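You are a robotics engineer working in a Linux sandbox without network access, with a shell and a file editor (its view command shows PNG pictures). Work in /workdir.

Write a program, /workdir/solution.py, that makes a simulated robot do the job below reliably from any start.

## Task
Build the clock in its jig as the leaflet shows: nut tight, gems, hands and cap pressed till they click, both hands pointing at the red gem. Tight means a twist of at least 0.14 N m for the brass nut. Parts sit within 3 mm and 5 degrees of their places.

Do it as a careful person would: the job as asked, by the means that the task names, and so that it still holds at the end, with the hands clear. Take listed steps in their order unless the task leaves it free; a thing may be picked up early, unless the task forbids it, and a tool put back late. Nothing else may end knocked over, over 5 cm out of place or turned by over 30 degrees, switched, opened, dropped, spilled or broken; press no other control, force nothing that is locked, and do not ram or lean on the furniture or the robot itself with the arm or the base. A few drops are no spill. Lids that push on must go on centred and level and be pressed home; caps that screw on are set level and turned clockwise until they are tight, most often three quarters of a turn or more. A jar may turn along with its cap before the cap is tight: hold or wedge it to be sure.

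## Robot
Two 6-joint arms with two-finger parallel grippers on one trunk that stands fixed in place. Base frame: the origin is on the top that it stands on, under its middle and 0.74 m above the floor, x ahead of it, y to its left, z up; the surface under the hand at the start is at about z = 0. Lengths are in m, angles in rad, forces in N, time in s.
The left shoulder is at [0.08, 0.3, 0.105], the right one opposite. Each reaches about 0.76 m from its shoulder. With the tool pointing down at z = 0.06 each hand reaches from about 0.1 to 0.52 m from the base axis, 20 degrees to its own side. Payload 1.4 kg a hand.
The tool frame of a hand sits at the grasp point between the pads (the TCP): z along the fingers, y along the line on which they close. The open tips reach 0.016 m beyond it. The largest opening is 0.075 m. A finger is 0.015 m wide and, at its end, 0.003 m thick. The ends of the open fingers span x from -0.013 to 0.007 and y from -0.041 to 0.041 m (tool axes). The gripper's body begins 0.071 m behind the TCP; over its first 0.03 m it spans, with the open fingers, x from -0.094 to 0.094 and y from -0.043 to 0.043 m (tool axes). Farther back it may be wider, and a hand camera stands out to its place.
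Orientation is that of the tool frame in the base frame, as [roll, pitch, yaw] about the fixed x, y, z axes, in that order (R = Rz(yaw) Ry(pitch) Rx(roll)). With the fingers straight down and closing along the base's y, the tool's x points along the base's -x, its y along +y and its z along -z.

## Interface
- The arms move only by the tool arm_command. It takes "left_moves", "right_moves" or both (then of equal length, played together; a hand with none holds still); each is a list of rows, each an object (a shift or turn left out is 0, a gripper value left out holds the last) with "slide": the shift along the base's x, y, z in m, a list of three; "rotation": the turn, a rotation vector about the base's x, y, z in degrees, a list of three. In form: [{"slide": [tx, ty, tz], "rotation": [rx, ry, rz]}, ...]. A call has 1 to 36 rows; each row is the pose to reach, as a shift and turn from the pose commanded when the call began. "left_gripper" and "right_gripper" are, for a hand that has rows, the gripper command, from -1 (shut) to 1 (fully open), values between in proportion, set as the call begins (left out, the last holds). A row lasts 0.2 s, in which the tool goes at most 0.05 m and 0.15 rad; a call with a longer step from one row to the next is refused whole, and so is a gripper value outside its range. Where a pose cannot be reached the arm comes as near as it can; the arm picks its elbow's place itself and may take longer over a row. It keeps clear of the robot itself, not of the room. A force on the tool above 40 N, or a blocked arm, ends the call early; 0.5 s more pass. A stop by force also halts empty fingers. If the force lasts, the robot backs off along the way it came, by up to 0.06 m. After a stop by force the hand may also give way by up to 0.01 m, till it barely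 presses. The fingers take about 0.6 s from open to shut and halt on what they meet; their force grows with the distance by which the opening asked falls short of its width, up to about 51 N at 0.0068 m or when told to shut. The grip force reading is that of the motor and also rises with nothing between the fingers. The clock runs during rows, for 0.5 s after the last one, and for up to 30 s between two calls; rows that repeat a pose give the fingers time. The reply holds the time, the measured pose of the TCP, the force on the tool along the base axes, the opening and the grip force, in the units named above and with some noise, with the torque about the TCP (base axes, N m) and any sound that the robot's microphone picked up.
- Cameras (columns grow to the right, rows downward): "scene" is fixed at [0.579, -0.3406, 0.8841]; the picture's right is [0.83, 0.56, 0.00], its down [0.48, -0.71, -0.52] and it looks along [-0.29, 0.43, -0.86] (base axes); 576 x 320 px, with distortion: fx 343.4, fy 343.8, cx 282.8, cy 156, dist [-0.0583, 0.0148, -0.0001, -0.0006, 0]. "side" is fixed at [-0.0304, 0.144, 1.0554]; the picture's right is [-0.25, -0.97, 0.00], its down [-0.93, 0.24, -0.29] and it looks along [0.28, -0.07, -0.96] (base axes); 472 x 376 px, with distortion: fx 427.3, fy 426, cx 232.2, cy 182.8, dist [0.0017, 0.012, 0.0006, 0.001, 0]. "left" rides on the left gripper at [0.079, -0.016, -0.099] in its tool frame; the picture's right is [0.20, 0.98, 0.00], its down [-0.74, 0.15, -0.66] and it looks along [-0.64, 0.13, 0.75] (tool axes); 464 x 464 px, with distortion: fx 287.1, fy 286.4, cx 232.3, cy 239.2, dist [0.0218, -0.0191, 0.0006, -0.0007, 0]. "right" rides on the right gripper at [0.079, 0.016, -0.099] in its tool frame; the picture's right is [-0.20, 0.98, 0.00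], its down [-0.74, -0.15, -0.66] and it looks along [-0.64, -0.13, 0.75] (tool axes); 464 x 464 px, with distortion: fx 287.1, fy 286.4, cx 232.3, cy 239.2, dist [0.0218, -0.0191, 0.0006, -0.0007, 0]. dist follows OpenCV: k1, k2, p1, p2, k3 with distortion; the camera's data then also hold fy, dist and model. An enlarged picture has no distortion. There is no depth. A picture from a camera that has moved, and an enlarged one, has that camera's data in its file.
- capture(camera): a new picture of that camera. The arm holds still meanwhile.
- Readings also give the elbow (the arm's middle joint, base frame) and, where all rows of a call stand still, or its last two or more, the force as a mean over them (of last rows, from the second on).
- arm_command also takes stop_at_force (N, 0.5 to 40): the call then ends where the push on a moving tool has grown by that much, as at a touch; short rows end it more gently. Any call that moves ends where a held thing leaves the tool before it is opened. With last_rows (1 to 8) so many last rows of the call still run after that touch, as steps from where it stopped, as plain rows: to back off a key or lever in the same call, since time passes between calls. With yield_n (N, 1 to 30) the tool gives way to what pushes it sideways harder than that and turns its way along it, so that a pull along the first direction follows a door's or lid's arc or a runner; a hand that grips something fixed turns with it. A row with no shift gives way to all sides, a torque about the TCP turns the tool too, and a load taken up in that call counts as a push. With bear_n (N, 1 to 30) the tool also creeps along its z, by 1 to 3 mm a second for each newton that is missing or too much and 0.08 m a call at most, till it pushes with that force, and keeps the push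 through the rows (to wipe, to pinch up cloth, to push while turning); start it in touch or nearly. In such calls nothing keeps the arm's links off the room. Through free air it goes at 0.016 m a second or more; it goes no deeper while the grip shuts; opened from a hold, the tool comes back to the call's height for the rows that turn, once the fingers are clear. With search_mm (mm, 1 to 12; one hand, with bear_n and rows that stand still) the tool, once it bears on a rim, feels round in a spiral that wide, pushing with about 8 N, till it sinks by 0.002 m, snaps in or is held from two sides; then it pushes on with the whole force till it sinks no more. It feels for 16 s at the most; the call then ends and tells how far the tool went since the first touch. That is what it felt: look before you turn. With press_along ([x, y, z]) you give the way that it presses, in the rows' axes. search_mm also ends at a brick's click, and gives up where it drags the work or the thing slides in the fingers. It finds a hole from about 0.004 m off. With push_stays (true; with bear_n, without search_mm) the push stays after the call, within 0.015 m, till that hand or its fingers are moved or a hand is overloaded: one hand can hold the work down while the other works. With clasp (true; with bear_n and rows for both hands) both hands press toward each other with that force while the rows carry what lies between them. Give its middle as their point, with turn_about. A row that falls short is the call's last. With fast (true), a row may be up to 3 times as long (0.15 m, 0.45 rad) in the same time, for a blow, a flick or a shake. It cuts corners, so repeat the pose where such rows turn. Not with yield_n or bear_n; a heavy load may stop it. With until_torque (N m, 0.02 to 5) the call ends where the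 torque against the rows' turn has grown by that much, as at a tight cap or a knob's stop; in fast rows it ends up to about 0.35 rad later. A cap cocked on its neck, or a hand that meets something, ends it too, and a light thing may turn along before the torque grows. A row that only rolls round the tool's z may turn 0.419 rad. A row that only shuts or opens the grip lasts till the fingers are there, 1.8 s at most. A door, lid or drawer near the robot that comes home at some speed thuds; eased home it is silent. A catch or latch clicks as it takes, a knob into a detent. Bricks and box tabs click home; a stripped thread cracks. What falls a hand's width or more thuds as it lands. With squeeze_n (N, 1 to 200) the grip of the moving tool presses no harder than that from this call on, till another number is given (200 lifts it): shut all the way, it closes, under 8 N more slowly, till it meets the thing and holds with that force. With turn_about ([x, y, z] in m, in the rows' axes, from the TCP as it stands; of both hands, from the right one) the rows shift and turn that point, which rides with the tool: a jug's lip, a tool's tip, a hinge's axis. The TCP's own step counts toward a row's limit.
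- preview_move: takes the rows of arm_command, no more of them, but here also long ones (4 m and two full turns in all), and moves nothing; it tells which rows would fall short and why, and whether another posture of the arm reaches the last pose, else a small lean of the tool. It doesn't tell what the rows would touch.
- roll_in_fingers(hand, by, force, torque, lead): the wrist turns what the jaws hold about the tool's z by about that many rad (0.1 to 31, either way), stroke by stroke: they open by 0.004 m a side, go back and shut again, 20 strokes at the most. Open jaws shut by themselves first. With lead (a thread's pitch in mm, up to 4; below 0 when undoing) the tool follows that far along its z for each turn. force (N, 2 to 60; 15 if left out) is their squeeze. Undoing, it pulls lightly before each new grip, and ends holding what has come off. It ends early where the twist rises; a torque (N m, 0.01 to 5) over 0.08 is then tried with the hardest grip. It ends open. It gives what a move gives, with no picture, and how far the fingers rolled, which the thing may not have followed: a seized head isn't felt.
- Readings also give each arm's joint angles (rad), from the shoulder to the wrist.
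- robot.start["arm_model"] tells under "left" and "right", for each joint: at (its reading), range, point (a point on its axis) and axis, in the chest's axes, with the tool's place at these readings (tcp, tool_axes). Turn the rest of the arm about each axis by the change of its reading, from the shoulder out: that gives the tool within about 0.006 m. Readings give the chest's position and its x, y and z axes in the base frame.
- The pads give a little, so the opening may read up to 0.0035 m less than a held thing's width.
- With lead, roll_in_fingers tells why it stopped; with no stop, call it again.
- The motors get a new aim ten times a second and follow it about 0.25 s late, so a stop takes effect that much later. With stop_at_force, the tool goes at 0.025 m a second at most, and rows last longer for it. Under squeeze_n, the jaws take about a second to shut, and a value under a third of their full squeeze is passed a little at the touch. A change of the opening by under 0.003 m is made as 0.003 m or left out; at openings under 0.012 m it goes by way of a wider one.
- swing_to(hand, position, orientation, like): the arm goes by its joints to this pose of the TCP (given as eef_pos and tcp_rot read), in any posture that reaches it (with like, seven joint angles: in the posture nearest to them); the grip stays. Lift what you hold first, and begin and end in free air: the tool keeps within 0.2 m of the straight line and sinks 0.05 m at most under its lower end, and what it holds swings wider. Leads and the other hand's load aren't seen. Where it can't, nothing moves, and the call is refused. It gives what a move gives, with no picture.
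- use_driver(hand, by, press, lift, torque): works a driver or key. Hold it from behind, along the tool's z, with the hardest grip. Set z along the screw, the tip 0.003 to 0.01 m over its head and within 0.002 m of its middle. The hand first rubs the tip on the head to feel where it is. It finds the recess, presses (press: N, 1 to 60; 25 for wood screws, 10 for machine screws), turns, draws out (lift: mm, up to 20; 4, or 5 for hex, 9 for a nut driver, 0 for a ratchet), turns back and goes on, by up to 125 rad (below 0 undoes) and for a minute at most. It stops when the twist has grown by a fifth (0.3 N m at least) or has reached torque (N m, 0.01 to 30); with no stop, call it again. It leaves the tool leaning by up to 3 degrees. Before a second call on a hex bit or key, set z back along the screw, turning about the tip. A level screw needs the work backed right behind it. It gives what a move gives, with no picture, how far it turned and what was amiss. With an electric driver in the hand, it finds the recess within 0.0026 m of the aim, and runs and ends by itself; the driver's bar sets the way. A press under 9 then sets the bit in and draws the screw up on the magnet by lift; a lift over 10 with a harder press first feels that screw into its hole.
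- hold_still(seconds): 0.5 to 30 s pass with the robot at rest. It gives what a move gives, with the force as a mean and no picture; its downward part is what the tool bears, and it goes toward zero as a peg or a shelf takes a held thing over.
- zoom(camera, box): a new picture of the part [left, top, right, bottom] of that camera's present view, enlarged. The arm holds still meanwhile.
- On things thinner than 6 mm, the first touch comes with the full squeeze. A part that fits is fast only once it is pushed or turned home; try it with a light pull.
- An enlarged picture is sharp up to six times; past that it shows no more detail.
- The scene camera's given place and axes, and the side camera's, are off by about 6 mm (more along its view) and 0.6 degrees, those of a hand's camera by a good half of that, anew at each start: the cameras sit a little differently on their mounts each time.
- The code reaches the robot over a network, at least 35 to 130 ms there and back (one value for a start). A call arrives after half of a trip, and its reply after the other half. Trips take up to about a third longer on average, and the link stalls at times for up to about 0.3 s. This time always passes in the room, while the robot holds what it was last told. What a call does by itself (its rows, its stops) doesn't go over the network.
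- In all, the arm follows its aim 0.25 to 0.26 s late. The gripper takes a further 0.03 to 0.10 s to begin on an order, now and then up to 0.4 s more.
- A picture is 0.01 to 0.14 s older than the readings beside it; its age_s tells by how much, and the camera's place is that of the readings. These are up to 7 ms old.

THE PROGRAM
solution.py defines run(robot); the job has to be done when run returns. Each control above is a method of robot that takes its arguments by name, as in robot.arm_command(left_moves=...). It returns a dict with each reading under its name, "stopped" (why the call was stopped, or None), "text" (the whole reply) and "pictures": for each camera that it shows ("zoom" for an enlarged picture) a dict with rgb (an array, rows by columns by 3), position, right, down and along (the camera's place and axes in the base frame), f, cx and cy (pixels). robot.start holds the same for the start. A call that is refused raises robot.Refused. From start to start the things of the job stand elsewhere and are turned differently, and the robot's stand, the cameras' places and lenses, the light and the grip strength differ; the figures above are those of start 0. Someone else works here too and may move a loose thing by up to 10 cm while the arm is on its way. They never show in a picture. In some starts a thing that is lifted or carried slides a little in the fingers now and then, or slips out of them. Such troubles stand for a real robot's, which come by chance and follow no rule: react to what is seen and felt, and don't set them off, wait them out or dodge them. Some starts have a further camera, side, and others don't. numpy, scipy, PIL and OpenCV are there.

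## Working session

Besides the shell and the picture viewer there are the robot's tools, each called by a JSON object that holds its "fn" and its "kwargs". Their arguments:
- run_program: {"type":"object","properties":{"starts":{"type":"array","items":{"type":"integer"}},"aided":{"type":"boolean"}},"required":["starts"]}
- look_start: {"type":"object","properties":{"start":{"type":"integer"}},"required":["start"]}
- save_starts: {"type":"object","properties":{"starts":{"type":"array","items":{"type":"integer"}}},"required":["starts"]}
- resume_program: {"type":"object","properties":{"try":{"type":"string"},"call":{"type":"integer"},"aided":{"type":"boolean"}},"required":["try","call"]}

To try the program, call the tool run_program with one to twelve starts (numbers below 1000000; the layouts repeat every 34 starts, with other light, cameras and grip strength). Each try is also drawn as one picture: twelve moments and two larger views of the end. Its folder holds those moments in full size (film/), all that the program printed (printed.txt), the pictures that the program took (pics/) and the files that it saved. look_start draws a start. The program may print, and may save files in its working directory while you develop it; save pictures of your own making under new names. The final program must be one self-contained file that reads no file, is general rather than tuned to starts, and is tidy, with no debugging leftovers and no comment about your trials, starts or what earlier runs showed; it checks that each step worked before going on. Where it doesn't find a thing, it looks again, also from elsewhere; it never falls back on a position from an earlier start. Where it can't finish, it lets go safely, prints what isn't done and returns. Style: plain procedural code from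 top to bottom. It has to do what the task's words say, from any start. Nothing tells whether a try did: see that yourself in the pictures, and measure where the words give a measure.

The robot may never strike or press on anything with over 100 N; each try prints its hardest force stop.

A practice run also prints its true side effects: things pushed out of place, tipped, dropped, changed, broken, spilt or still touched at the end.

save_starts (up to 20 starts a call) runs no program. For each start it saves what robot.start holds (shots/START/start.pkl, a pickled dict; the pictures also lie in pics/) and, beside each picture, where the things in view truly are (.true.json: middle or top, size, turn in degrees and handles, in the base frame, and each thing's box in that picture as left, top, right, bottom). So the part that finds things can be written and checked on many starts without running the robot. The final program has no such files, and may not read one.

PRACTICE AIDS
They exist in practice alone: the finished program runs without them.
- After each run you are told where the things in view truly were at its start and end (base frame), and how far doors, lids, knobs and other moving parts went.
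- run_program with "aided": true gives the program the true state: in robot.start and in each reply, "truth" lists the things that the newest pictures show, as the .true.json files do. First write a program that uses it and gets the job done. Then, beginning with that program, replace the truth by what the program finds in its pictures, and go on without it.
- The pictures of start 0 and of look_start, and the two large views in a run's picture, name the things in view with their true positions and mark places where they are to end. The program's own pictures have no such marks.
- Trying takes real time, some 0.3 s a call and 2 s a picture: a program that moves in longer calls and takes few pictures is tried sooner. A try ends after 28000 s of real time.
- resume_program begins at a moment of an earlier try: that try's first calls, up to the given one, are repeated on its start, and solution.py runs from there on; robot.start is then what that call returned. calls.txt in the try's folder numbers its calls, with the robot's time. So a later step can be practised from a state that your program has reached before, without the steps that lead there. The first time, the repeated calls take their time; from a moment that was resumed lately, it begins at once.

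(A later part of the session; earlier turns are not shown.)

```bash
cd /workdir && cat src/37_moving* src/40_survey* 
```

```text
# ---------------------------------------------------------------- moving clear of things

SHOULDER = np.eye(6)[1]
LIFTS = (0, 0.06, 0.12, 0.2, 0.3, 0.45)
lenses = {}


def corners_of(kind):
    return np.concatenate([piece.points for piece in SHAPES[kind]])


def gripper_points(gap):
    """Points on the finger ends and on the rest of the gripper, in the tool frame."""
    half = gap / 2 / MM
    ends = [(x, side * (half + y), z) for z, heel, thick in ((16, -6, 3), (9, -11.6, 4.2), (2, -17.3, 5.4), (-11.3, -28, 7.7))
            for x in np.linspace(heel, 6.5, 4) for y in (0, thick) for side in (1, -1)]
    rest = [(x, side * (half + y), z) for x, y, z in ((-53, 13, -35), (-23, 15, -35), (7, 17, -35), (7, 27, -58), (-23, 20, -58), (-53, 13, -58), (-94, 4, -62))
            for side in (1, -1)]
    rest += [(-96, y, -55) for y in (-43, -25, 0, 25, 43)]
    rest += [(x, side * y, z) for x, y in ((-94, 25), (-70, 43), (-44, 43), (-18, 43), (8, 43), (45, 20)) for side in (1, 0, -1) for z in (-71, -86, -101)]
    rest += [(x, y, z) for x in (78, 95, 112) for y in (-33, 0, 33) for z in (-98, -115, -132)]
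    rest += [(x, y, z) for x in (-82, -63, -44, -25, -6) for y in (-40, 0, 40) for z in (-120, -140, -160, -180, -200)]
    return np.array(ends) * MM, np.array(rest) * MM


def clearance(heights, points):
    return np.min(points[..., 2] - height_at(heights, points))


def room_around(among):
    return Record(fine=height_map(among, 1.5 * MM), wide=height_map(among, 10 * MM))


def fits(room, T, gap):
    ends, rest = gripper_points(gap)
    return clearance(room.fine, placed(T, ends)) > 0.3 * MM and clearance(room.wide, placed(T, rest)) > 4 * MM


def joint_way(hand, corners, step=0.09):
    way = []
    for a, b in zip(corners, corners[1:]):
        count = int(np.ceil(np.abs(b - a).max() / step))
        way += [pose_at(hand, a + (b - a) * (i + 1) / count) for i in range(count)]
        way += way[-1:]
    return way


def travel(hand, T, held=None):
    """Goes to T by the joints, lifted at the shoulder as far as it takes to pass over everything."""
    trim[hand] = 0.0
    first, last = joints_for(hand, tool(hand))[0], joints_for(hand, T)[0]
    points = np.concatenate(gripper_points(opening[hand]) + ((placed(held.inside, corners_of(held.thing.kind)),) if held else ()))
    heights = height_map([thing for thing in things if not held or thing is not held.thing], 15 * MM)
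    best = (-np.inf, None)
    for up, down in sorted(((a, b) for a in LIFTS for b in LIFTS), key=sum):
        corners = [first, first - up * SHOULDER, last - down * SHOULDER, last]
        clear = min(clearance(heights, placed(step, points)) for step in [pose_at(hand, corners[1])] + joint_way(hand, corners[1:3], 0.04))
        best = max(best, (clear, corners), key=lambda entry: entry[0])
        if clear > 15 * MM:
            break
    follow(hand, joint_way(hand, best[1]) or [T])
    if np.linalg.norm((tool(hand) - T)[:3, 3]) > 0.035:
        raise Trouble(f"the {hand} hand does not get to its aim")


def from_foot(T):
    """The way to the fingers from the middle of the zone that the robot keeps free round its nearer foot."""
    return placed(T, [0, 0, -0.02]) - [0, np.sign(T[1, 3]) * 0.3, 0]


def is_allowed(hand, T):
    """Asks whether the robot would let the hand come to T, where that is near its body."""
    if T[0, 3] > 0.22:
        return True
    first, last = joints_for(hand, tool(hand))[0], joints_for(hand, shifted(T, -3 * MM * unit(from_foot(T))))[0]
    way = joint_way(hand, [first, first - 0.3 * SHOULDER, last - 0.3 * SHOULDER, last], 0.3)
    rows = as_rows([difference(as_read(hand, step), read_pose[hand]) for step in way])
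    return "body" not in call("preview_move", **{hand + "_moves": rows})["text"]


def settle(hand, T, aside, height):
    """Takes up what the soft joints leave undone. Every move scatters a little, so it asks less with each try."""
    for moves in range(10):
        miss = difference(T, tool(hand))
        if np.linalg.norm(miss / [3 * DEG, 3 * DEG, 3 * DEG, aside, aside, height]) < 1.1 ** moves:
            return True
        if moves > 2 and np.linalg.norm(miss[3:]) > 12 * MM:
            raise Trouble(f"the {hand} hand does not get to its aim")
        follow(hand, [T], 0.01)
        if np.linalg.norm(reading[hand + "_contact_force"]) > 20:
            raise Trouble(f"something is in the way of the {hand} hand")
    return False


def rise(hand, height):
    """Goes straight up, as far as the arm can."""
    while height > 0 and joints_for(hand, shifted(tool(hand), height * UP))[1] < -0.1:
        height -= 5 * MM
    follow(hand, [shifted(tool(hand), height * UP)], 0.012)


def park(hand):
    q = np.array([90 * DEG if hand == "left" else -90 * DEG, 0.15, 1.45, 1.35, 0, 0])
    if np.abs(joints_for(hand, tool(hand))[0] - q).max() > 0.2:
        travel(hand, pose_at(hand, q))


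def bearing_of(hand, point):
    return np.arctan2(*(point - ARM_BASE[hand])[1::-1])


def viewpoint(hand, point, room, distance=0.22, aside=0.0):
    """A tool pose from which the hand's camera sees the point clear of the fingers, or None."""
    poses = []
    for lean in np.arange(-10, 61, 10) * DEG:
        for heading in np.arange(-100, 101, 20) * DEG:
            for away in np.array([1, 0.85, 1.2, 1.4]) * distance:
                R = hand_turn(bearing_of(hand, point) + heading, lean)
                T = pose(R, point - R @ placed(mount(hand), away * unit(np.array([0, -0.4, 1]))))
                poses.append((abs(heading - aside) + 1.5 * abs(lean) + 2 * abs(away / distance - 1), T))
    for _, T in sorted(poses, key=lambda entry: entry[0]):
        if joints_for(hand, T)[1] > 0.06 and fits(room, shifted(T, -0.02 * UP), FULL_GAP):
            return T
    return None


def take(hand, box=None):
    picture = call("capture", camera=hand)["pictures"][hand] if box is None else call("zoom", camera=hand, box=box)["pictures"]["zoom"]
    read_pose[hand] = camera_pose(picture) @ inverse(mount_given[hand])
    return view_of(hand, picture)


def close_up(hand, point, radius):
    """An enlarged picture of what lies within radius of the point."""
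    lens, size = lenses[hand], lenses[hand].size
    lens.T = tool(hand) @ mount(hand)
    lens.eye = lens.T[:3, 3]
    half = int(np.clip(radius / pixel_size(lens, point), size.min() / 12, size.min() / 2))
    middle = np.clip(project(lens, point), half, size - half).astype(int)
    return take(hand, [int(edge) for edge in (*(middle - half), *(middle + half))])


# ---------------------------------------------------------------- finding the large things

# Colour by which it is first spotted, height of that colour, height of its foot, turns to try in degrees.
LARGE = {
    "dial": ("yellow", 0.034, PEDESTAL_TOP, range(0, 30, 6)),
    "base": ("oak", BASE_TOP, 0.0, range(-18, 19, 6)),
    "tray": ("pine", TRAY_TOP, 0.0, range(-90, 90, 9)),
    "board": ("pine", BOARD_TOP, 0.0, range(-45, 46, 6)),
}
ROUGH, LEVEL = [6 * DEG] * 3 + [0.03] * 3, [1 * DEG, 1 * DEG, 6 * DEG, 0.01, 0.01, 4 * MM]


def learn_colour_cast(views):
    """Takes the grey of the table as white."""
    pixels = np.concatenate([view.raw[:len(view.raw) // (3 if view.gripper else 1):3, ::3].reshape(-1, 3) for view in views])
    pixels = pixels[pixels.max(1) > np.percentile(pixels.max(1), 30)] + 1
    grey = np.median(pixels[np.ptp(pixels, axis=1) < 0.25 * pixels.max(1)], axis=0)
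    for _ in range(2):
        grey = np.median(pixels[np.ptp(np.log(pixels / grey), axis=1) < 0.1], axis=0)
    table_colour[views[0].camera] = grey.astype(np.float32)


def patches(view, colour, z, least, most, sureness=0.6):
    """The middles of the patches of this colour that show between least and most square mm if they lie at height z."""
    mask = (likeness(view.rgb, colour, (25, 25)) > sureness) * open_pixels(view)
    _, _, stats, middles = cv2.connectedComponentsWithStats(mask)
    keep = np.nonzero(stats[1:, 4] > 3)[0] + 1
    points = on_plane(view, middles[keep], z) if len(keep) else []
    return [p for p, count in zip(points, stats[keep, 4]) if least < count * (pixel_size(view, p) / MM) ** 2 < most
            and -0.03 < p[0] < 0.6 and np.linalg.norm(p - view.eye) < (0.65 if view.gripper else 1.5)]


def share_in_sight(view, shape, T):
    return np.mean(in_sight(view, outline_of(view, shape, T, 100)[0]))


def twelve_o_clock(view, T):
    """The dial's pose with x toward its white triangle, or None where that doesn't show."""
    turns = [T @ level((0, 0, 0), hour * np.pi / 6) for hour in range(12)]
    spots = np.array([placed(t, [[56 * MM, 0, 4 * MM]])[0] for t in turns])
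    white = sample(view, project(view, spots)[None])[0].min(1) * in_sight(view, spots)
    best, second = np.argsort(-white)[:2]
    return turns[best] if white[best] > max(0.7, 1.7 * white[second]) else None


def fit_large(view, kind, starts, slack, reach):
    found = max((fit([view], SHAPES[kind], T, slack, reach) for T in starts), key=lambda f: f.quality)
    return found if found.quality > (0.4 if kind == "dial" else 0.5) and share_in_sight(view, SHAPES[kind], found.T) > 0.55 else None


def refind(view, kind, T, slack, reach):
    """Looks for the thing within reach of T."""
    if (T[:3, 3] - view.eye) @ view.T[:3, 2] < 0.05 or share_in_sight(view, SHAPES[kind], T) < 0.45:
        return None
    if reach < 10 * MM:
        return fit_large(view, kind, [T], slack, reach)
    starts = [T @ level([0, 0, z * slack[5]], a * DEG) for z in (-0.7, 0, 0.7) for a in (-7, 0, 7)]
    ranked = match(view, SHAPES[kind], starts, grid([reach, reach, 0], reach / 6), reach / 6)
    return fit_large(view, kind, [T for _, T in ranked[:3]], slack, reach / 2.5)


def spot_large(view, kind, slack, taken):
    """Looks for the thing anywhere in the view where the map of heights is not taken."""
    colour, top, foot, turns = LARGE[kind]
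    results = []
    for seed in patches(view, colour, top, 900, 50000):
        if height_at(taken, seed) == 0:
            starts = [level([*seed[:2], foot], a * DEG) for a in turns]
            score, best = match(view, SHAPES[kind], starts, grid([0.07, 0.07, 0], 0.01), 0.01, 80)[0]
            results.append(score > 0.15 and height_at(taken, best[:3, 3]) == 0 and refind(view, kind, best, slack, 0.03))
    found = max(filter(None, results), key=lambda f: f.quality, default=None)
    if found and kind == "dial":
        T = twelve_o_clock(view, found.T)
        found = None if T is None else fit_large(view, kind, [T], slack, 2 * MM)
    return found


def flat_at(T, z):
    return level([*T[:2, 3], z], yaw_of(T))


def find_large(views, kind, slack):
    """Notes the thing where most of the views show it."""
    taken = height_map(things)
    sightings = [(view, found) for view in views if (found := spot_large(view, kind, slack, taken))]
    groups = [[(view, other) for view, other in sightings if np.linalg.norm((found.T - other.T)[:2, 3]) < 2 * slack[3]
               and abs(wrap(yaw_of(found.T) - yaw_of(other.T))) < 15 * DEG] for _, found in sightings]
    if groups:
        group = max(groups, key=lambda group: sum(found.quality ** 3 for _, found in group))
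        thing = note(kind, flat_at(max(group, key=lambda entry: entry[1].quality)[1].T, LARGE[kind][2]))
        for view, found in group:
            add_fix(view, thing, found)
        calibrate()


def take_bearings(views, reaches):
    """Calibrates the arms on the large things in these views."""
    for reach in reaches:
        fixes.clear()
        for view in map(refreshed, views):
            for thing in things:
                slack = [2 * DEG] * 3 + [0.01] * 3 if reach < 10 * MM else [4 * DEG] * 3 + [0.02] * 3
                found = thing.kind in LARGE and refind(view, thing.kind, thing.T, slack, reach)
                if found:
                    add_fix(view, thing, found)
        calibrate()
    for view in views:
        refreshed(view)
```

```bash
cd /workdir && cat src/45_small* src/50_search* src/60_plan*
```

```text
# ---------------------------------------------------------------- finding the small parts

GEMS = ("red gem", "blue gem", "green gem", "pink gem", "gem")  # the last is one whose colour does not show
TUMBLING = GEMS + ("cap",)
POINTED = ("movement", "hour hand", "minute hand")
# The tilts in degrees at which the parts may rest.
SMALL = {**dict.fromkeys(POINTED + ("rubber washer", "steel washer", "nut"), [0]), **dict.fromkeys(GEMS[:4], [0, 31, 90, 118, 134, 180]),
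         "gem": [90, 118, 134, 180], "cap": [0, 90, 125, 180]}
# The colours by which parts are first spotted, with the least and most square mm of it and the kinds that it may be.
SEEDS = {"label": (150, 1000, ["movement"]), "rubber": (200, 700, ["rubber washer"]), "steel": (100, 500, ["steel washer"]),
         "black": (150, 900, ["hour hand"]), "pale": (150, 900, ["minute hand"]), "purple": (12, 200, ["cap"]),
         **{kind.split()[0]: (12, 300, [kind]) for kind in GEMS[:4]}, "brass": (50, 700, ["nut", "cap", "gem"])}

false_sightings = []


def waist(kind):
    """The middle of the band by which the part is gripped, in its own frame."""
    return UP * {"movement": 25, "rubber washer": 2, "steel washer": 1}.get(kind, 4) * MM


def centre(thing):
    return placed(thing.T, waist(thing.kind))


def floor_map():
    return height_map([thing for thing in things if thing.kind not in SMALL])


def waist_height(kind, rotation, floor, point):
    """How high the waist of the part is when it rests on the floor near the point."""
    in_hole = kind in GEMS and rotation[2, 2] > 0.97 and floor > BOARD_TOP + MM and any(
        np.linalg.norm((placed(tray.T, np.array(TRAY_HOLES) * MM) - point)[:, :2], axis=1).min() < 0.015 for tray in all_of("tray"))
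    return floor + rotation[2] @ waist(kind) - (0 if in_hole else np.min(corners_of(kind) @ rotation[2]))


def by_waist(kind, rotation, point):
    return pose(rotation, point - rotation @ waist(kind))


def ways_to_rest(view, kind, point, floors, like=None):
    """The poses in which the part may lie on the line of sight to the point; for a clock hand, turned about like that pose."""
    under = height_at(floors, point + grid([5 * MM, 5 * MM, 0], 5 * MM))
    floor = float(np.median(under) if kind in TUMBLING + ("movement",) else under.max())
    turns = [turn(UP * yaw * DEG) @ turn([0, tilt * DEG, 0]) for tilt in SMALL[kind]
             for yaw in range(0, 360, 8 if kind in POINTED else 20 if tilt % 180 else 360)]
    if like is not None and "hand" in kind:
        turns = [R for R in turns if abs(wrap(yaw_of(R) - yaw_of(like))) < 20 * DEG]
    return [by_waist(kind, R, on_plane(view, project(view, point), waist_height(kind, R, floor, point))[0]) for R in turns]


def overlay(view, kind, starts, reach):
    """Slides a drawing of each start over the picture. For each: the share of it that its colours fill, and the pose there."""
    middle, span = placed(starts[0], waist(kind)), np.linalg.norm(corners_of(kind) - waist(kind), axis=1).max()
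    size = pixel_size(view, middle)
    grain = max(min(span / 26, 1 * MM), reach / 60)
    zoom = size / grain
    half, slide = int(1.3 * span / size * zoom) + 4, int(reach / size * zoom) + 1
    offsets = np.arange(-half - slide, half + slide + 1) / zoom
    pixels = (project(view, middle) + np.stack(np.meshgrid(offsets, offsets), -1)).astype(np.float32)
    rgb = cv2.remap(cv2.GaussianBlur(view.rgb, (0, 0), 0.4 / min(zoom, 1)), pixels, None, cv2.INTER_LINEAR, borderMode=cv2.BORDER_REPLICATE)
    counts = cv2.remap(open_pixels(view), pixels, None, cv2.INTER_NEAREST)
    colours = sorted({piece.colour for piece in SHAPES[kind]} - {None})
    if counts.any():
        rgb[counts == 0] = np.median(rgb[counts > 0], axis=0)
    likes = [likeness(rgb, colour, 2 * [int(0.022 / grain)]) for colour in colours]
    glare = np.clip(rgb.min(-1) - 2, -1, 0)
    votes = [np.clip(4 * (like - min(np.median(like * counts), 0.5)) - 1, glare, 1) * counts for like in likes]
    results = []
    for T in starts:
        drawing, anchor = np.zeros((2 * half + 1, 2 * half + 1), np.uint8), placed(T, waist(kind))
        from_above = (view.eye - anchor) @ T[:3, 2] > 0
        for piece in SHAPES[kind] if from_above else [piece for piece in SHAPES[kind][::-1] if piece.planes is not None]:
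            corners = ((project(view, placed(T, piece.points)) - project(view, anchor)) * zoom * 0.97 + half) * 16
            cv2.fillConvexPoly(drawing, cv2.convexHull(corners.astype(np.int32)), (colours + [None]).index(piece.colour) + 1, cv2.LINE_8, 4)
        total = 0
        for i, vote in enumerate(votes):
            region = (drawing == i + 1).astype(np.float32)
            ring = cv2.dilate(region, np.ones((5, 5), np.uint8)) - region
            total = total + cv2.matchTemplate(vote, region, cv2.TM_CCORR) - cv2.matchTemplate(np.maximum(vote, 0), ring, cv2.TM_CCORR)
        best = np.array(np.unravel_index(total.argmax(), total.shape)[::-1])
        results.append((total.max(), np.sum((drawing > 0) & (drawing <= len(colours))), shifted(T, view.T[:3, :2] @ (best - slide) * size / zoom)))
    area = np.mean([area for _, area, _ in results])
    return sorted(((total / area, T) for total, _, T in results), key=lambda entry: -entry[0])


def trace(view, kind, starts, reach):
    """Slides the outline of a clock hand over the picture's sharp edges, turning it a little. Gives what overlay gives."""
    turned = [T @ level((0, 0, 0), a * DEG) for T in starts for a in (-2.7, 0, 2.7)]
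    return match(view, SHAPES[kind], turned, grid([reach, reach, 0], 0.8 * MM), 0.8 * MM, 100, contrast)


def grounded(view, found, floors):
    """The found pose, slid along the line of sight onto the likeliest floor."""
    point, R = centre(found), found.T[:3, :3]
    doubt = 2 * MM + 10 * pixel_size(view, point)
    options = []
    for floor in np.unique(height_at(floors, point + grid([0.024, 0.024, 0], 3 * MM))):
        moved = on_plane(view, project(view, point), waist_height(found.kind, R, floor, point))[0]
        over = np.any(height_at(floors, moved + grid([3 * MM, 3 * MM, 0], 3 * MM)) == floor)
        options.append((((moved[2] - point[2]) / doubt) ** 2 + 12 * (not over) - min(floor, 0.05) / (6 * MM), moved))
    return by_waist(found.kind, R, min(options, key=lambda option: option[0])[1])


def fit_small(view, kind, T, slack, reach, axes=np.eye(3), expected=None, size_doubt=0.01):
    """Fits the part about its waist. The score tells how well its colours fill its outline."""
    offset = pose(None, waist(kind))
    shape = [Record(colour=piece.colour, points=piece.points - waist(kind),
                    planes=None if piece.planes is None else piece.planes @ offset) for piece in SHAPES[kind]]
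    found = fit([view], shape, T @ offset, slack, reach, axes, 200, None if expected is None else expected @ offset, size_doubt)
    found.T, found.kind = found.T @ inverse(offset), kind
    found.score = overlay(view, kind, [found.T], 0)[0][0]
    return found


def gem_colour(view, T):
    """The kind of the gem at T by the colour of as much of its dome as shows."""
    dome = np.concatenate([circle(r * MM, z * MM) for r, z in ((7.1, 9.6), (6.2, 11.4), (4.6, 13), (2, 13.4))])
    points = placed(T, dome[~blocked(placed(inverse(T), view.eye), dome, SHAPES["gem"], -0.05 * MM)])
    points = points[in_sight(view, points)]
    if len(points) < 4:
        return "gem"
    rgb = sample(view, project(view, points)[None])
    shares = [likeness(rgb, colour).mean() for colour in ("red", "blue", "green", "pink")]
    return GEMS[int(np.argmax(shares + [0.25]))]


def locate(view, kind, starts, reach, floors):
    """The best fit of a resting part that lies within reach of one of these poses, or None. sunk: how far under its floor it seems."""
    sharp = pixel_size(view, starts[0][:3, 3]) < 0.35 * MM
    ranked = trace(view, kind, starts, reach) if sharp and "hand" in kind else overlay(view, kind, starts, reach)
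    if ranked[0][0] < 0.12:
        return None
    tilt = 4 * DEG if sharp and kind not in POINTED else 0.5 * DEG
    slack = [tilt, tilt, 10 * DEG] + [4 * MM if sharp else 1 * MM] * 3
    found = max((fit_small(view, kind, T, slack, (2.2 if kind in POINTED else 1.5) * MM, size_doubt=0.005) for _, T in ranked[:3 if sharp else 1]),
                key=lambda found: found.quality + found.score)
    resting = grounded(view, found, floors)
    slack = [0.3 * tilt, 0.3 * tilt, 10 * DEG, 8 * MM, 8 * MM, (2.5 if sharp else 1) * MM]
    found = fit_small(view, kind, found.T if sharp else resting, slack, 1.2 * MM, expected=resting, size_doubt=0.01 if sharp else 0.025)
    found.sunk = (resting - found.T)[2] @ [*waist(kind), 1]
    if kind in GEMS:
        found.kind = gem_colour(view, found.T)
    least = 0.25 if kind in GEMS[:4] + ("cap",) else 0.55 if "hand" in kind and not sharp else 0.45
    return found if found.quality > least and found.score > 0.15 and share_in_sight(view, SHAPES[kind], found.T) > (0.5 if sharp else 0.7) else None


def noted_near(view, point, radius):
    """Whether a part is already noted close to the line of sight to the point."""
    ray = unit(point - view.eye)
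    return any(np.linalg.norm(np.cross(placed(thing.T, piece.points.mean(0)) - view.eye, ray)) < radius
               for thing in things if thing.kind in SMALL for piece in SHAPES[thing.kind])


def find_small(views, fallen=()):
    """Notes the parts that the views show, going by the clearest sightings first. Only the fallen kinds are sought on the clock."""
    def wanted(kinds):
        return [kind for kind in kinds if kind in GEMS or not all_of(kind)]

    floors = floor_map()
    seeds = [(colour == "brass", pixel_size(view, seed) / unit(view.eye - seed)[2], view, kinds, seed) for view in views
             for colour, (least, most, kinds) in SEEDS.items() if wanted(kinds)
             for seed in patches(view, colour, 0.016, least, most) if pixel_size(view, seed) < 1.15 * MM]
    for _, _, view, kinds, seed in sorted(seeds, key=lambda entry: entry[:2]):
        highest = 0.05 if set(kinds) & set(fallen) else 0.02
        if height_at(floors, seed) > highest or noted_near(view, seed, 11 * MM):
            continue
        fits = [locate(view, kind, ways_to_rest(view, kind, seed, floors), 0.036 if kind in POINTED else 0.007, floors) for kind in wanted(kinds)]
        found = max(filter(None, fits), key=lambda found: found.quality + found.score, default=None)
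        if not found or found.T[2, 3] > highest + 0.015 or noted_near(view, centre(found), 9 * MM):
            continue
        mistaken = sum(np.linalg.norm(centre(found) - place) < 0.012 for place in false_sightings) > 1
        if not mistaken and (found.quality > 0.38 or found.T[2, 3] < 0.035):
            note(found.kind, shifted(found.T, found.sunk * UP))


# ---------------------------------------------------------------- looking round

surveyed = []
fallen = set()


def look_from_above(hand, point, aside=0.0):
    """A view of the point, or None where the arm doesn't get to one."""
    T = viewpoint(hand, point, room_around(things), aside=aside)
    if T is None:
        return None
    park(partner(hand))
    try:
        travel(hand, T)
    except Trouble as trouble:
        print(f"looking round: {trouble}")
        log("TROUBLE", "looking", trouble)
        rise(hand, 0.03)
        return None
    return take(hand)


def search(kinds, near, seen=(), within=1.0, spacing=0.31):
    """Looks over the table, nearest to a point first, till one more thing of these kinds is noted."""
    spots = [0.28, the("base").T[1, 3], 0] + grid([0.24, 0.44, 0], 0.04)
    spots[:, 2] = height_at(floor_map(), spots)
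    spots = spots[(spots[:, 2] < 0.05) & (np.linalg.norm((spots - near)[:, :2], axis=1) < within)]
    views, known = list(seen), len(loose(*kinds))
    while len(loose(*kinds)) == known:
        for view in views:
            sight = spots - view.eye
            spots = spots[~(in_sight(view, spots, 8 * MM) & (np.linalg.norm(sight, axis=1) < spacing) & (unit(sight) @ view.T[:3, 2] > 0.8))]
        if not len(spots):
            return False
        spots = spots[np.argsort(np.linalg.norm((spots - near)[:, :2], axis=1))]
        spot, spots = spots[0], spots[1:]
        hand = min(HANDS, key=lambda hand: abs(np.linalg.norm(spot - ARM_BASE[hand]) - 0.25))
        views = list(filter(None, [look_from_above(hand, spot)]))
        for kind in set(kinds) & set(LARGE):
            find_large(views, kind, LEVEL)
        find_small(views, set(kinds) & fallen)
        log("search", kinds, spot / MM, len(views), [(thing.kind, where(thing.T)) for thing in loose(*kinds)])
    return True


def survey():
    """Calibrates both arms and their cameras, and notes where everything lies."""
    for hand in HANDS:
        mount_given[hand] = inverse(read_pose[hand]) @ camera_pose(robot.start["pictures"][hand])
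        first = view_of(hand, robot.start["pictures"][hand])
        lenses[hand] = Record(K=first.K, dist=first.dist, size=np.array(first.rgb.shape[1::-1]))
        follow(hand, [shifted(tool(hand), [-0.03, 0, 0.15 - tool(hand)[2, 3]])], gap=FULL_GAP)
    views = []
    for hand, bearings in (("right", (-10, 30, 70)), ("left", (-70, -30, 10, 50))):
        for bearing in np.array(bearings) * DEG:
            travel(hand, pose(hand_turn(bearing, 3 * DEG), placed(level(ARM_BASE[hand], bearing), [0.21, 0, 0.175])))
            views.append(take(hand))
        own = views[-len(bearings):]
        learn_colour_cast(own)
        find_fingers([refreshed(view) for view in own])
        if hand == "right":
            park(hand)
    for kind in ("base", "tray", "dial"):
        find_large([refreshed(view) for view in views], kind, ROUGH)
    base = the("base").T[:3, 3]
    dial = the("dial").T[:3, 3] if all_of("dial") else base + [0.04, 0.27, 0.03]
    tray = the("tray").T[:3, 3] + TRAY_TOP * UP if all_of("tray") else base + [-0.04, -0.23, 0]
    board = base + [0.12, -0.24, BOARD_TOP]
    for hand, point, aside in (("left", dial, 50), ("left", dial, -40), ("left", base + BASE_TOP * UP, 50), ("left", base + BASE_TOP * UP, -50),
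                               ("left", tray, 0), ("left", board, 0), ("right", base + BASE_TOP * UP, 0), ("right", tray, -50),
                               ("right", tray, 50), ("right", board, 0), ("right", board + [-0.09, -0.13, 0], 0)):
        views += filter(None, [look_from_above(hand, point, aside * DEG)])
    take_bearings(views, (0.03, 6 * MM))
    for kind, near in (("dial", dial), ("tray", tray), ("board", board)):
        if not all_of(kind):
            find_large(views[7:], kind, LEVEL)
    take_bearings(views, (3 * MM,))
    for kind, near in (("dial", dial), ("tray", tray), ("board", board)):
        if not all_of(kind):
            search([kind], near)
    the("base").fixed = True
    find_small(views)
    log("survey", [(thing.kind, where(thing.T)) for thing in things])
    surveyed.extend(views)


# ---------------------------------------------------------------- choosing grasps

# Width between the pads, and how high over the part's underside the finger tips end, in mm; the squeeze in N.
GRIPS = {"movement": (8, 19, 200), "rubber washer": (24, -2.5, 7), "steel washer": (22, -2.5, 20), "nut": (22, 1, 200),
         "hour hand": (14, 2.4, 200), "minute hand": (14, 2.4, 200), "cap": (13, 2.2, 200), **dict.fromkeys(GEMS, (16, 2.3, 200))}
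HOVER = 0.022
BLADE_IN_SIGHT = {"left": 5, "right": -5}  # degrees from straight ahead at which the camera sees a blade between the fingers


def width_of(kind):
    return GRIPS[kind][0] * MM


def open_gap(kind, spare=9):
    return width_of(kind) + (spare + 5 * (kind == "movement")) * MM


def grasp(kind, azimuth, lean, higher):
    """A pose of the tool in the part's frame."""
    R = hand_turn(azimuth, lean)
    across, depth = 0.0, 3.5 * MM
    if abs(lean) < 38 * DEG:
        across = np.clip(8 * np.sin(lean), -3, 3) * MM
        depth = (waist(kind)[2] - GRIPS[kind][1] * MM - (6.25 * MM - abs(across)) * abs(np.sin(lean))) / np.cos(lean)
    return pose(R, waist(kind) - R @ [0.25 * MM + across, 0, 0.016 - depth + higher])


def strain(hand, T, rise, margin, care=7):
    """How awkward it is to hold T and to rise from it; infinite where the joints have less than margin left.

    care: how much it counts that the arm gets unsteady when it is stretched.
    """
    (q, low), (_, high) = joints_for(hand, T), joints_for(hand, shifted(T, rise * UP))
    room = min(low, high)
    stretched, cramped = np.linalg.norm((T[:3, 3] - ARM_BASE[hand])[:2]) - 0.44, 0.2 - np.linalg.norm(from_foot(T))
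    return np.inf if room < margin else 2 * max(0.3 - room, 0) + 0.06 * abs(q[5]) + 0.15 * abs(q[4]) + care * max(stretched, 0) + 12 * max(cramped, 0)


def ways_to_pick(thing, room, rough):
    """Yields the grasps that can be reached, the easiest first. Rough ones take a tilted part as if it stood upright."""
    kind, T = thing.kind, thing.T
    if kind not in POINTED:
        T = pose(turn(UP * np.arctan2(T[1, 2], T[0, 2])) @ turn([0, tilt_of(T), 0]), T[:3, 3])
    frame = by_waist(kind, np.eye(3), centre(thing) - 3 * MM * UP) if rough else T
    ways = []
    for azimuth in (-15, -5, 5, 15, 165, 180, 195) if "hand" in kind else range(0, 360, 15):
        for lean in range(-180, 180, 5):
            R = frame[:3, :3] @ hand_turn(azimuth * DEG, lean * DEG)
            if R[2, 2] < -np.cos(41 * DEG) and abs(R[2, 1]) < 0.2:
                G = frame @ grasp(kind, azimuth * DEG, lean * DEG, 0)
                for hand in HANDS:
                    cost = strain(hand, G, HOVER, 0.06) + abs(lean) * DEG + 0.3 * tilt_of(-R) + 3 * abs(R[2, 1])
                    if "hand" in kind:
                        cost += abs(lean) * DEG + 1.5 * abs(np.sin((azimuth + BLADE_IN_SIGHT[hand]) * DEG))
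                    if np.linalg.norm((tool(hand) - G)[:3, 3]) < 0.05:
                        cost += 0.4 * np.linalg.norm(difference(tool(hand), G)[:3]) - 0.4
                    cost += 0.5 * sum(pick.hand == hand and np.linalg.norm(difference(pick.T, G) * [1, 1, 1, 20, 20, 20]) < 0.5 for pick in thing.tried)
                    ways += [(cost + 0.4 * higher + 0.04 * (15 - spare), hand, azimuth, lean, higher, spare)
                             for higher in (0, 1, 2, 3)[:3 + ("washer" in kind)] for spare in (15, 9, 6) if cost < np.inf]
    for cost, hand, azimuth, lean, higher, spare in sorted(ways):
        G, gap = frame @ grasp(kind, azimuth * DEG, lean * DEG, higher * MM), open_gap(kind, spare + 2 * rough)
        if fits(room, G, gap):
            yield Record(cost=cost, hand=hand, T=G, gap=gap, inside=inverse(G) @ T, lean=lean * DEG, rough=rough, higher=higher,
                         key=(hand, lean, azimuth * (rough or kind in POINTED)))


def way_to_set(hand, kind, inside, step, room, margin):
    """The easiest pose of the tool that puts the held part in one of the step's free seats, or None."""
    ways = []
    for seat in step.seats:
        for spin in [0] if kind in POINTED else range(0, 360, 10):
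            spun = seat @ level((0, 0, 0), spin * DEG)
            T = step.host.T @ spun @ inverse(inside)
            ways.append(Record(cost=strain(hand, T, step.entry + 0.012, margin, 10 if kind in GEMS else 20), seat=seat, spun=spun, T=T))
    for way in sorted(ways, key=lambda way: way.cost):
        if way.cost < np.inf and fits(room, shifted(way.T, (step.drop + 4 * MM) * UP), open_gap(kind)):
            return way
    return None


def free_spots(thing):
    """Free places that both arms reach, each with a cost. Gems and the cap go between the holes of the tray if they can."""
    def ranked(spots, margin):
        spots = spots[height_at(height_map(all_but(thing), margin), spots) < spots[:, 2] + MM]
        left, right = (np.linalg.norm(spots - ARM_BASE[hand], axis=1) for hand in HANDS)
        crowded = height_at(height_map(all_but(thing), 0.024), spots) > spots[:, 2] + MM
        chosen = []
        for spot in spots[np.argsort(np.maximum(left, right - 0.04) + np.maximum(0.18 - spots[:, 0], 0) + 0.04 * crowded)]:
            if len(chosen) < 6 and all(np.linalg.norm(spot - rest) > 0.035 for rest in chosen):
                chosen.append(spot)
        return [(0.05 * ((rank - thing.laid) % len(chosen)), spot) for rank, spot in enumerate(chosen)]

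    on_table = ranked([0.29, 0.0, 0] + grid([0.15, 0.3, 0], 0.01), 0.04)
    if thing.kind not in TUMBLING or not all_of("tray"):
        return on_table
    on_tray = ranked(placed(the("tray").T, [(x * MM, y * MM, TRAY_TOP) for x in (-20, 20) for y in (-40, 0, 40)]), 0.012)
    return on_tray + [(cost + 6, spot) for cost, spot in on_table[:2]]


def way_to_lay(hand, kind, inside, spots, room, margin):
    """A pose of the tool that lays the held part down in a way in which it rests, as upright as can be and handy for the left arm."""
    ways = []
    for lean in np.arange(-45, 46, 1.5) * DEG:
        leaned = hand_turn(0, lean) @ inside[:3, :3]
        tilt = tilt_of(leaned)
        unrest = np.abs(tilt - np.array(SMALL["red gem" if kind in GEMS else kind]) * DEG).min()
        for cost, spot in spots if unrest < (4 if kind in GEMS else 30) * DEG else ():
            for heading in bearing_of(hand, spot) + np.arange(-105, 106, 15) * DEG:
                R = turn(UP * heading) @ leaned
                ahead = yaw_of(R) if kind in POINTED else np.arctan2(-R[1, 2], -R[0, 2])
                unhandy = abs(wrap(ahead - bearing_of("left", spot))) * (0.6 if kind in POINTED else 0.3 * np.sin(tilt))
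                ways.append((cost + 2 * tilt + 4 * unrest + 0.3 * abs(lean) + unhandy, spot, R))
    best = None
    for cost, spot, R in sorted(ways, key=lambda way: way[0]):
        if best and cost > best.cost:
            break
        T = by_waist(kind, R, spot * [1, 1, 0] + UP * waist_height(kind, R, spot[2], spot)) @ inverse(inside)
        cost += strain(hand, T, HOVER, margin)
        if cost < (best.cost if best else np.inf) and height_at(room.fine, placed(T @ inside, corners_of(kind))).max() < spot[2] + MM:
            if fits(room, shifted(T, (3 if "washer" in kind else 1) * MM * UP), open_gap(kind)):
                best = Record(cost=cost, T=T)
    return best


def plan(thing, step, rough=False):
    """A grasp that takes the part straight to a seat, else one that lays it down handier, else None."""
    room = room_around(all_but(thing))
    picks, best, endings, asked = [], None, {}, {}

    def allowed(pick):
        way = (pick.hand, *pick.T[:3, :3].round(2).flat)
        if way not in asked:
            asked[way] = is_allowed(pick.hand, pick.T)
        return asked[way]

    for pick in ways_to_pick(thing, room, rough):
        if best and pick.cost > best.total:
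            break
        picks.append(pick)
        if abs(pick.lean) < 33 * DEG and thing.kind != "gem" and not rough:
            if pick.key not in endings:
                endings[pick.key] = way_to_set(pick.hand, thing.kind, pick.inside, step, room, 0.08)
            pick.total, pick.direct = pick.cost + (endings[pick.key].cost if endings[pick.key] else np.inf), True
            if pick.total < (best.total if best else np.inf) and allowed(pick):
                best = pick
    if best and best.total < 1.6:
        return best
    spots, tried = free_spots(thing), set()
    for pick in picks:
        if pick.key not in tried and len(tried) < 8 and allowed(pick):
            tried.add(pick.key)
            laying = way_to_lay(pick.hand, thing.kind, pick.inside, spots, room, 0.06)
            total = 1.0 + rough + 2 * ("washer" in thing.kind) + 0.5 * (pick.cost + laying.cost) if laying else np.inf
            if total < (best.total if best else np.inf):
                best = Record(**{**vars(pick), "total": total, "direct": False})
    return plan(thing, step, True) if best is None and thing.kind in TUMBLING and not rough else best
```

```bash
cd /workdir && cat src/70_handle* 
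```

```text
# ---------------------------------------------------------------- picking up and laying down

STILL = [np.zeros(6)]
holding = {hand: None for hand in HANDS}


def gap_of(hand):
    return reading[hand + "_finger_gap"]


def set_gap(hand, gap, squeeze=200):
    return command(hand, STILL * 3, gap=gap, squeeze_n=squeeze)


def press(hand, force, search=None, rows=10):
    """Bears down, with a search after feeling round for a way in."""
    options = {"search_mm": search} if search else {}
    command(hand, STILL * (4 if search else rows), bear_n=force, press_along=[0, 0, -1], **options)


def span_of(kind):
    """The middle of the part in its own frame, and how far it reaches from there."""
    corners = corners_of(kind)
    middle = (corners.min(0) + corners.max(0)) / 2
    return middle, np.linalg.norm(corners - middle, axis=1).max()


def inspect(hand, thing):
    """Takes a close look at a resting part. Returns whether it is there."""
    (middle, span), floors = span_of(thing.kind), floor_map()
    for reach in (0.013, 0.026):
        view = close_up(hand, placed(thing.T, middle), span + reach + 0.003)
        for kind in dict.fromkeys([thing.kind, *GEMS] if thing.kind in GEMS else [thing.kind]):
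            found = locate(view, kind, ways_to_rest(view, kind, centre(thing), floors, thing.T), reach, floors)
            if found and found.kind == "gem":
                found.kind = thing.kind
            if found and found.kind not in (kind, thing.kind):
                found = locate(view, found.kind, ways_to_rest(view, found.kind, centre(found), floors), 0.004, floors)
            twins = [twin for twin in all_but(thing) if found and twin.kind in GEMS and np.linalg.norm(centre(twin) - centre(found)) < 0.011]
            if found and found.quality > 0.4 and not any(twin.fixed for twin in twins):
                log("inspect", hand, found.kind, found.T, "q", found.quality, "s", found.score, "moved", (centre(found) - centre(thing)) / MM, "sunk", found.sunk / MM)
                trim[hand] += found.sunk
                thing.T, thing.kind = shifted(found.T, found.sunk * UP), found.kind
                for twin in twins:
                    forget(twin)
                return True
        log("inspect failed", thing.kind, found and (found.quality, found.score))
    return False


def look_for(thing, within):
    """Looks round the place where a part has gone from."""
    forget(thing)
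    search([thing.kind, "gem"] if thing.kind in GEMS else [thing.kind], centre(thing), within=within)


def look_afresh(thing):
    """Forgets a part and its loose neighbours, and notes them anew from nearby."""
    for rest in loose(*SMALL):
        if np.linalg.norm(centre(rest) - centre(thing)) < 0.05:
            forget(rest)
    look_for(thing, 0.08)


def look_for_fallen(thing):
    fallen.update([thing.kind, "gem"] if thing.kind in GEMS else [thing.kind])
    look_for(thing, 0.15)


def reach_for(hand, T):
    miss = difference(T, tool(hand))
    if np.linalg.norm(miss[3:]) > 0.015 or np.linalg.norm(miss[:3]) > 12 * DEG:
        park(partner(hand))
        travel(hand, T, holding[hand])
    settle(hand, T, 4 * MM, 4 * MM)


def shut_on(hand, kind, doubt):
    """Shuts gently, so that a part that is met badly doesn't shoot off, and then with the part's squeeze. Returns whether it is gripped."""
    hardest = GRIPS[kind][2]
    for squeeze in sorted({7, hardest}):
        set_gap(hand, 0.0, squeeze)
        log("gap", kind, squeeze, gap_of(hand) / MM)
        if not (-3.8 if squeeze == hardest else -2.4) * MM - doubt / 3 < gap_of(hand) - width_of(kind) < 1.5 * MM + doubt:
            return False
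    return True


def pick_up(thing, pick, step):
    """Grips and lifts the part. Returns how it is held, or None where it isn't as it was thought to be."""
    kind = thing.kind
    for _ in range(4):
        hand = pick.hand
        log("plan", kind, thing.T, hand, pick.T, "lean", pick.lean / DEG, "direct", pick.direct, "rough", pick.rough, pick.total, "gap", pick.gap / MM)
        if opening[hand] != pick.gap:
            set_gap(hand, pick.gap)
        reach_for(hand, shifted(pick.T, HOVER * UP))
        if not inspect(hand, thing):
            false_sightings.append(centre(thing))
            look_for(thing, 0.12)
            return None
        if kind in TUMBLING and centre(thing)[2] < TRAY_TOP:
            find_small([take(hand)])
            log("things", len(things))
        pick = plan(thing, step)
        if thing.kind != kind or pick is None:
            return None
        miss = difference(shifted(pick.T, HOVER * UP), tool(hand))
        if pick.hand == hand and np.linalg.norm(miss[3:]) < 9 * MM and np.linalg.norm(miss[:3]) < 12 * DEG:
            break
    else:
        return None
    if opening[hand] != pick.gap:
        set_gap(hand, pick.gap)
    settle(hand, shifted(pick.T, 0.012 * UP), 2 * MM, 5 * MM)
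    arrived = settle(hand, pick.T, 1.6 * MM, 0.9 * MM)
    if arrived and pick.higher == 3:
        press(hand, 2)
    inside = inverse(tool(hand)) @ thing.T
    log("arrived", arrived, dm(difference(pick.T, tool(hand))))
    if not (arrived and shut_on(hand, kind, 2.5 * MM * pick.rough)):
        set_gap(hand, pick.gap)
        rise(hand, HOVER)
        return None
    squared = turn_onto(inside[:3, 2], inside[:3, 2] * [1, pick.rough, 1]) @ inside[:3, :3]
    holding[hand] = Record(hand=hand, thing=thing, direct=pick.direct, inside=by_waist(kind, squared, placed(inside, waist(kind)) * [1, 0, 1]))
    rise(hand, HOVER)
    shown = gem_colour(check_grip(holding[hand]), thing.T) if kind in GEMS else kind
    if shown not in (kind, "gem"):
        log("COLOUR", kind, shown)
        thing.kind, holding[hand].direct = shown, False
    return holding[hand]


def still_held(held):
    return gap_of(held.hand) > width_of(held.thing.kind) - 4.5 * MM


def check_grip(held):
    """Looks how the part sits in the fingers now, and returns that view."""
    hand, kind = held.hand, held.thing.kind
    if not still_held(held):
        raise Trouble(f"the {kind} slipped out of the fingers")
    middle, span = span_of(kind)
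    view = close_up(hand, placed(tool(hand) @ held.inside, middle), span + 0.008)
    expected = view.tool @ by_waist(kind, held.inside[:3, :3], placed(held.inside, waist(kind)) * [1, 0, 1])
    slack = [1 * DEG, 3 * DEG, 5 * DEG if kind in POINTED else 1 * DEG, 1.5 * MM, 0.15 * MM, 2 * MM]
    found = fit_small(view, kind, expected, slack, 1.2 * MM, view.tool[:3, :3])
    if found.quality < 0.5 or np.linalg.norm(centre(found) - placed(expected, waist(kind))) > 1.5 * MM:
        starts = [by_waist(kind, turn(view.tool[:3, 1] * tip * DEG) @ expected[:3, :3], placed(expected, waist(kind)) + view.tool[:3, :3] @ [x * MM, 0, z * MM])
                  for tip, x, z in ((0, -2.5, 0), (0, 2.5, 0), (0, 0, 2.5), (0, 0, -2.5), (-10, 0, 0), (10, 0, 0), (-22, 0, 0), (22, 0, 0))]
        starts += [T for _, T in overlay(view, kind, [expected] + starts[4:], 6 * MM)[:2]]
        others = [fit_small(view, kind, T, slack, 1.5 * MM, view.tool[:3, :3], expected) for T in starts]
        found = max([found] + others, key=lambda found: found.quality + 0.2 * found.score - 12 * np.linalg.norm(centre(found) - placed(expected, waist(kind))))
    log("in hand", kind, "q", found.quality, "s", found.score, dm(difference(inverse(view.tool) @ found.T, held.inside)), placed(inverse(view.tool) @ found.T, waist(kind)) / MM)
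    if found.quality > 0.35:
        held.inside = inverse(view.tool) @ found.T
    held.thing.T = view.tool @ held.inside
    return view


def let_go(held, height=HOVER):
    held.thing.T = tool(held.hand) @ held.inside
    holding[held.hand] = None
    set_gap(held.hand, open_gap(held.thing.kind))
    rise(held.hand, height)


def lay_down(held):
    """Sets the part down on a free spot, gently."""
    hand, thing = held.hand, held.thing
    room = room_around(all_but(thing))
    way = way_to_lay(hand, thing.kind, held.inside, free_spots(thing), room, 0.02)
    if way is None:
        raise Trouble(f"there is no room to lay the {thing.kind} down")
    log("lay", way.T, way.T @ held.inside)
    thing.laid += 1
    reach_for(hand, shifted(way.T, HOVER * UP))
    check_grip(held)
    settle(hand, shifted(way.T, 6 * MM * UP), 2.5 * MM, 2 * MM)
    press(hand, 2)
    log("laid", dm(difference(tool(hand), way.T)), tool(hand) @ held.inside, reading[hand + "_contact_force"])
    let_go(held)
    if not inspect(hand, thing):
        look_for(thing, 0.12)


def find_another(kinds):
    """Searches the table. Where that shows nothing, the part may have been taken for something else, so it starts afresh."""
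    near = the("base").T[:3, 3] + [-0.12, -0.05, 0]
    if search(kinds, near, surveyed if "movement" in kinds else ()):
        return
    false_sightings.clear()
    fallen.update(kinds)
    things[:] = [thing for thing in things if thing.fixed or thing.kind not in SMALL]
    if not search(kinds, near, spacing=0.26):
        raise Trouble(f"no {kinds[0]} was found")


def fetch(kind, step):
    """Finds a part of this kind and takes it so that it can go straight to a seat, laying it over if need be."""
    kinds = [kind, "gem"] if kind in GEMS else [kind]
    for _ in range(10):
        if not loose(*kinds):
            find_another(kinds)
        plans = [(pick, thing) for thing in loose(*kinds) if (pick := plan(thing, step))]
        if not plans:
            look_afresh(loose(*kinds)[0])
            raise Trouble(f"the {kind} lies where it cannot be gripped")
        pick, thing = min(plans, key=lambda entry: entry[0].total + 5 * (entry[1].kind != kind))
        try:
            held = pick_up(thing, pick, step)
        finally:
            thing.tried.append(pick)
        if held and held.direct:
            return held
        if held:
            lay_down(held)
    raise Trouble(f"the {kind} could not be gripped")


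def recover(keep):
    """After a mishap: lifts the hands, lays down what they hold unless it is to be kept, and looks for what fell."""
    for hand in HANDS:
        held = holding[hand]
        if held and not still_held(held):
            holding[hand], held.thing.T = None, tool(hand) @ held.inside
            set_gap(hand, open_gap(held.thing.kind))
        if tool(hand)[2, 3] < 0.11:
            rise(hand, 0.03)
        if held and not holding[hand]:
            look_for_fallen(held.thing)
        elif held and not keep:
            lay_down(held)
```

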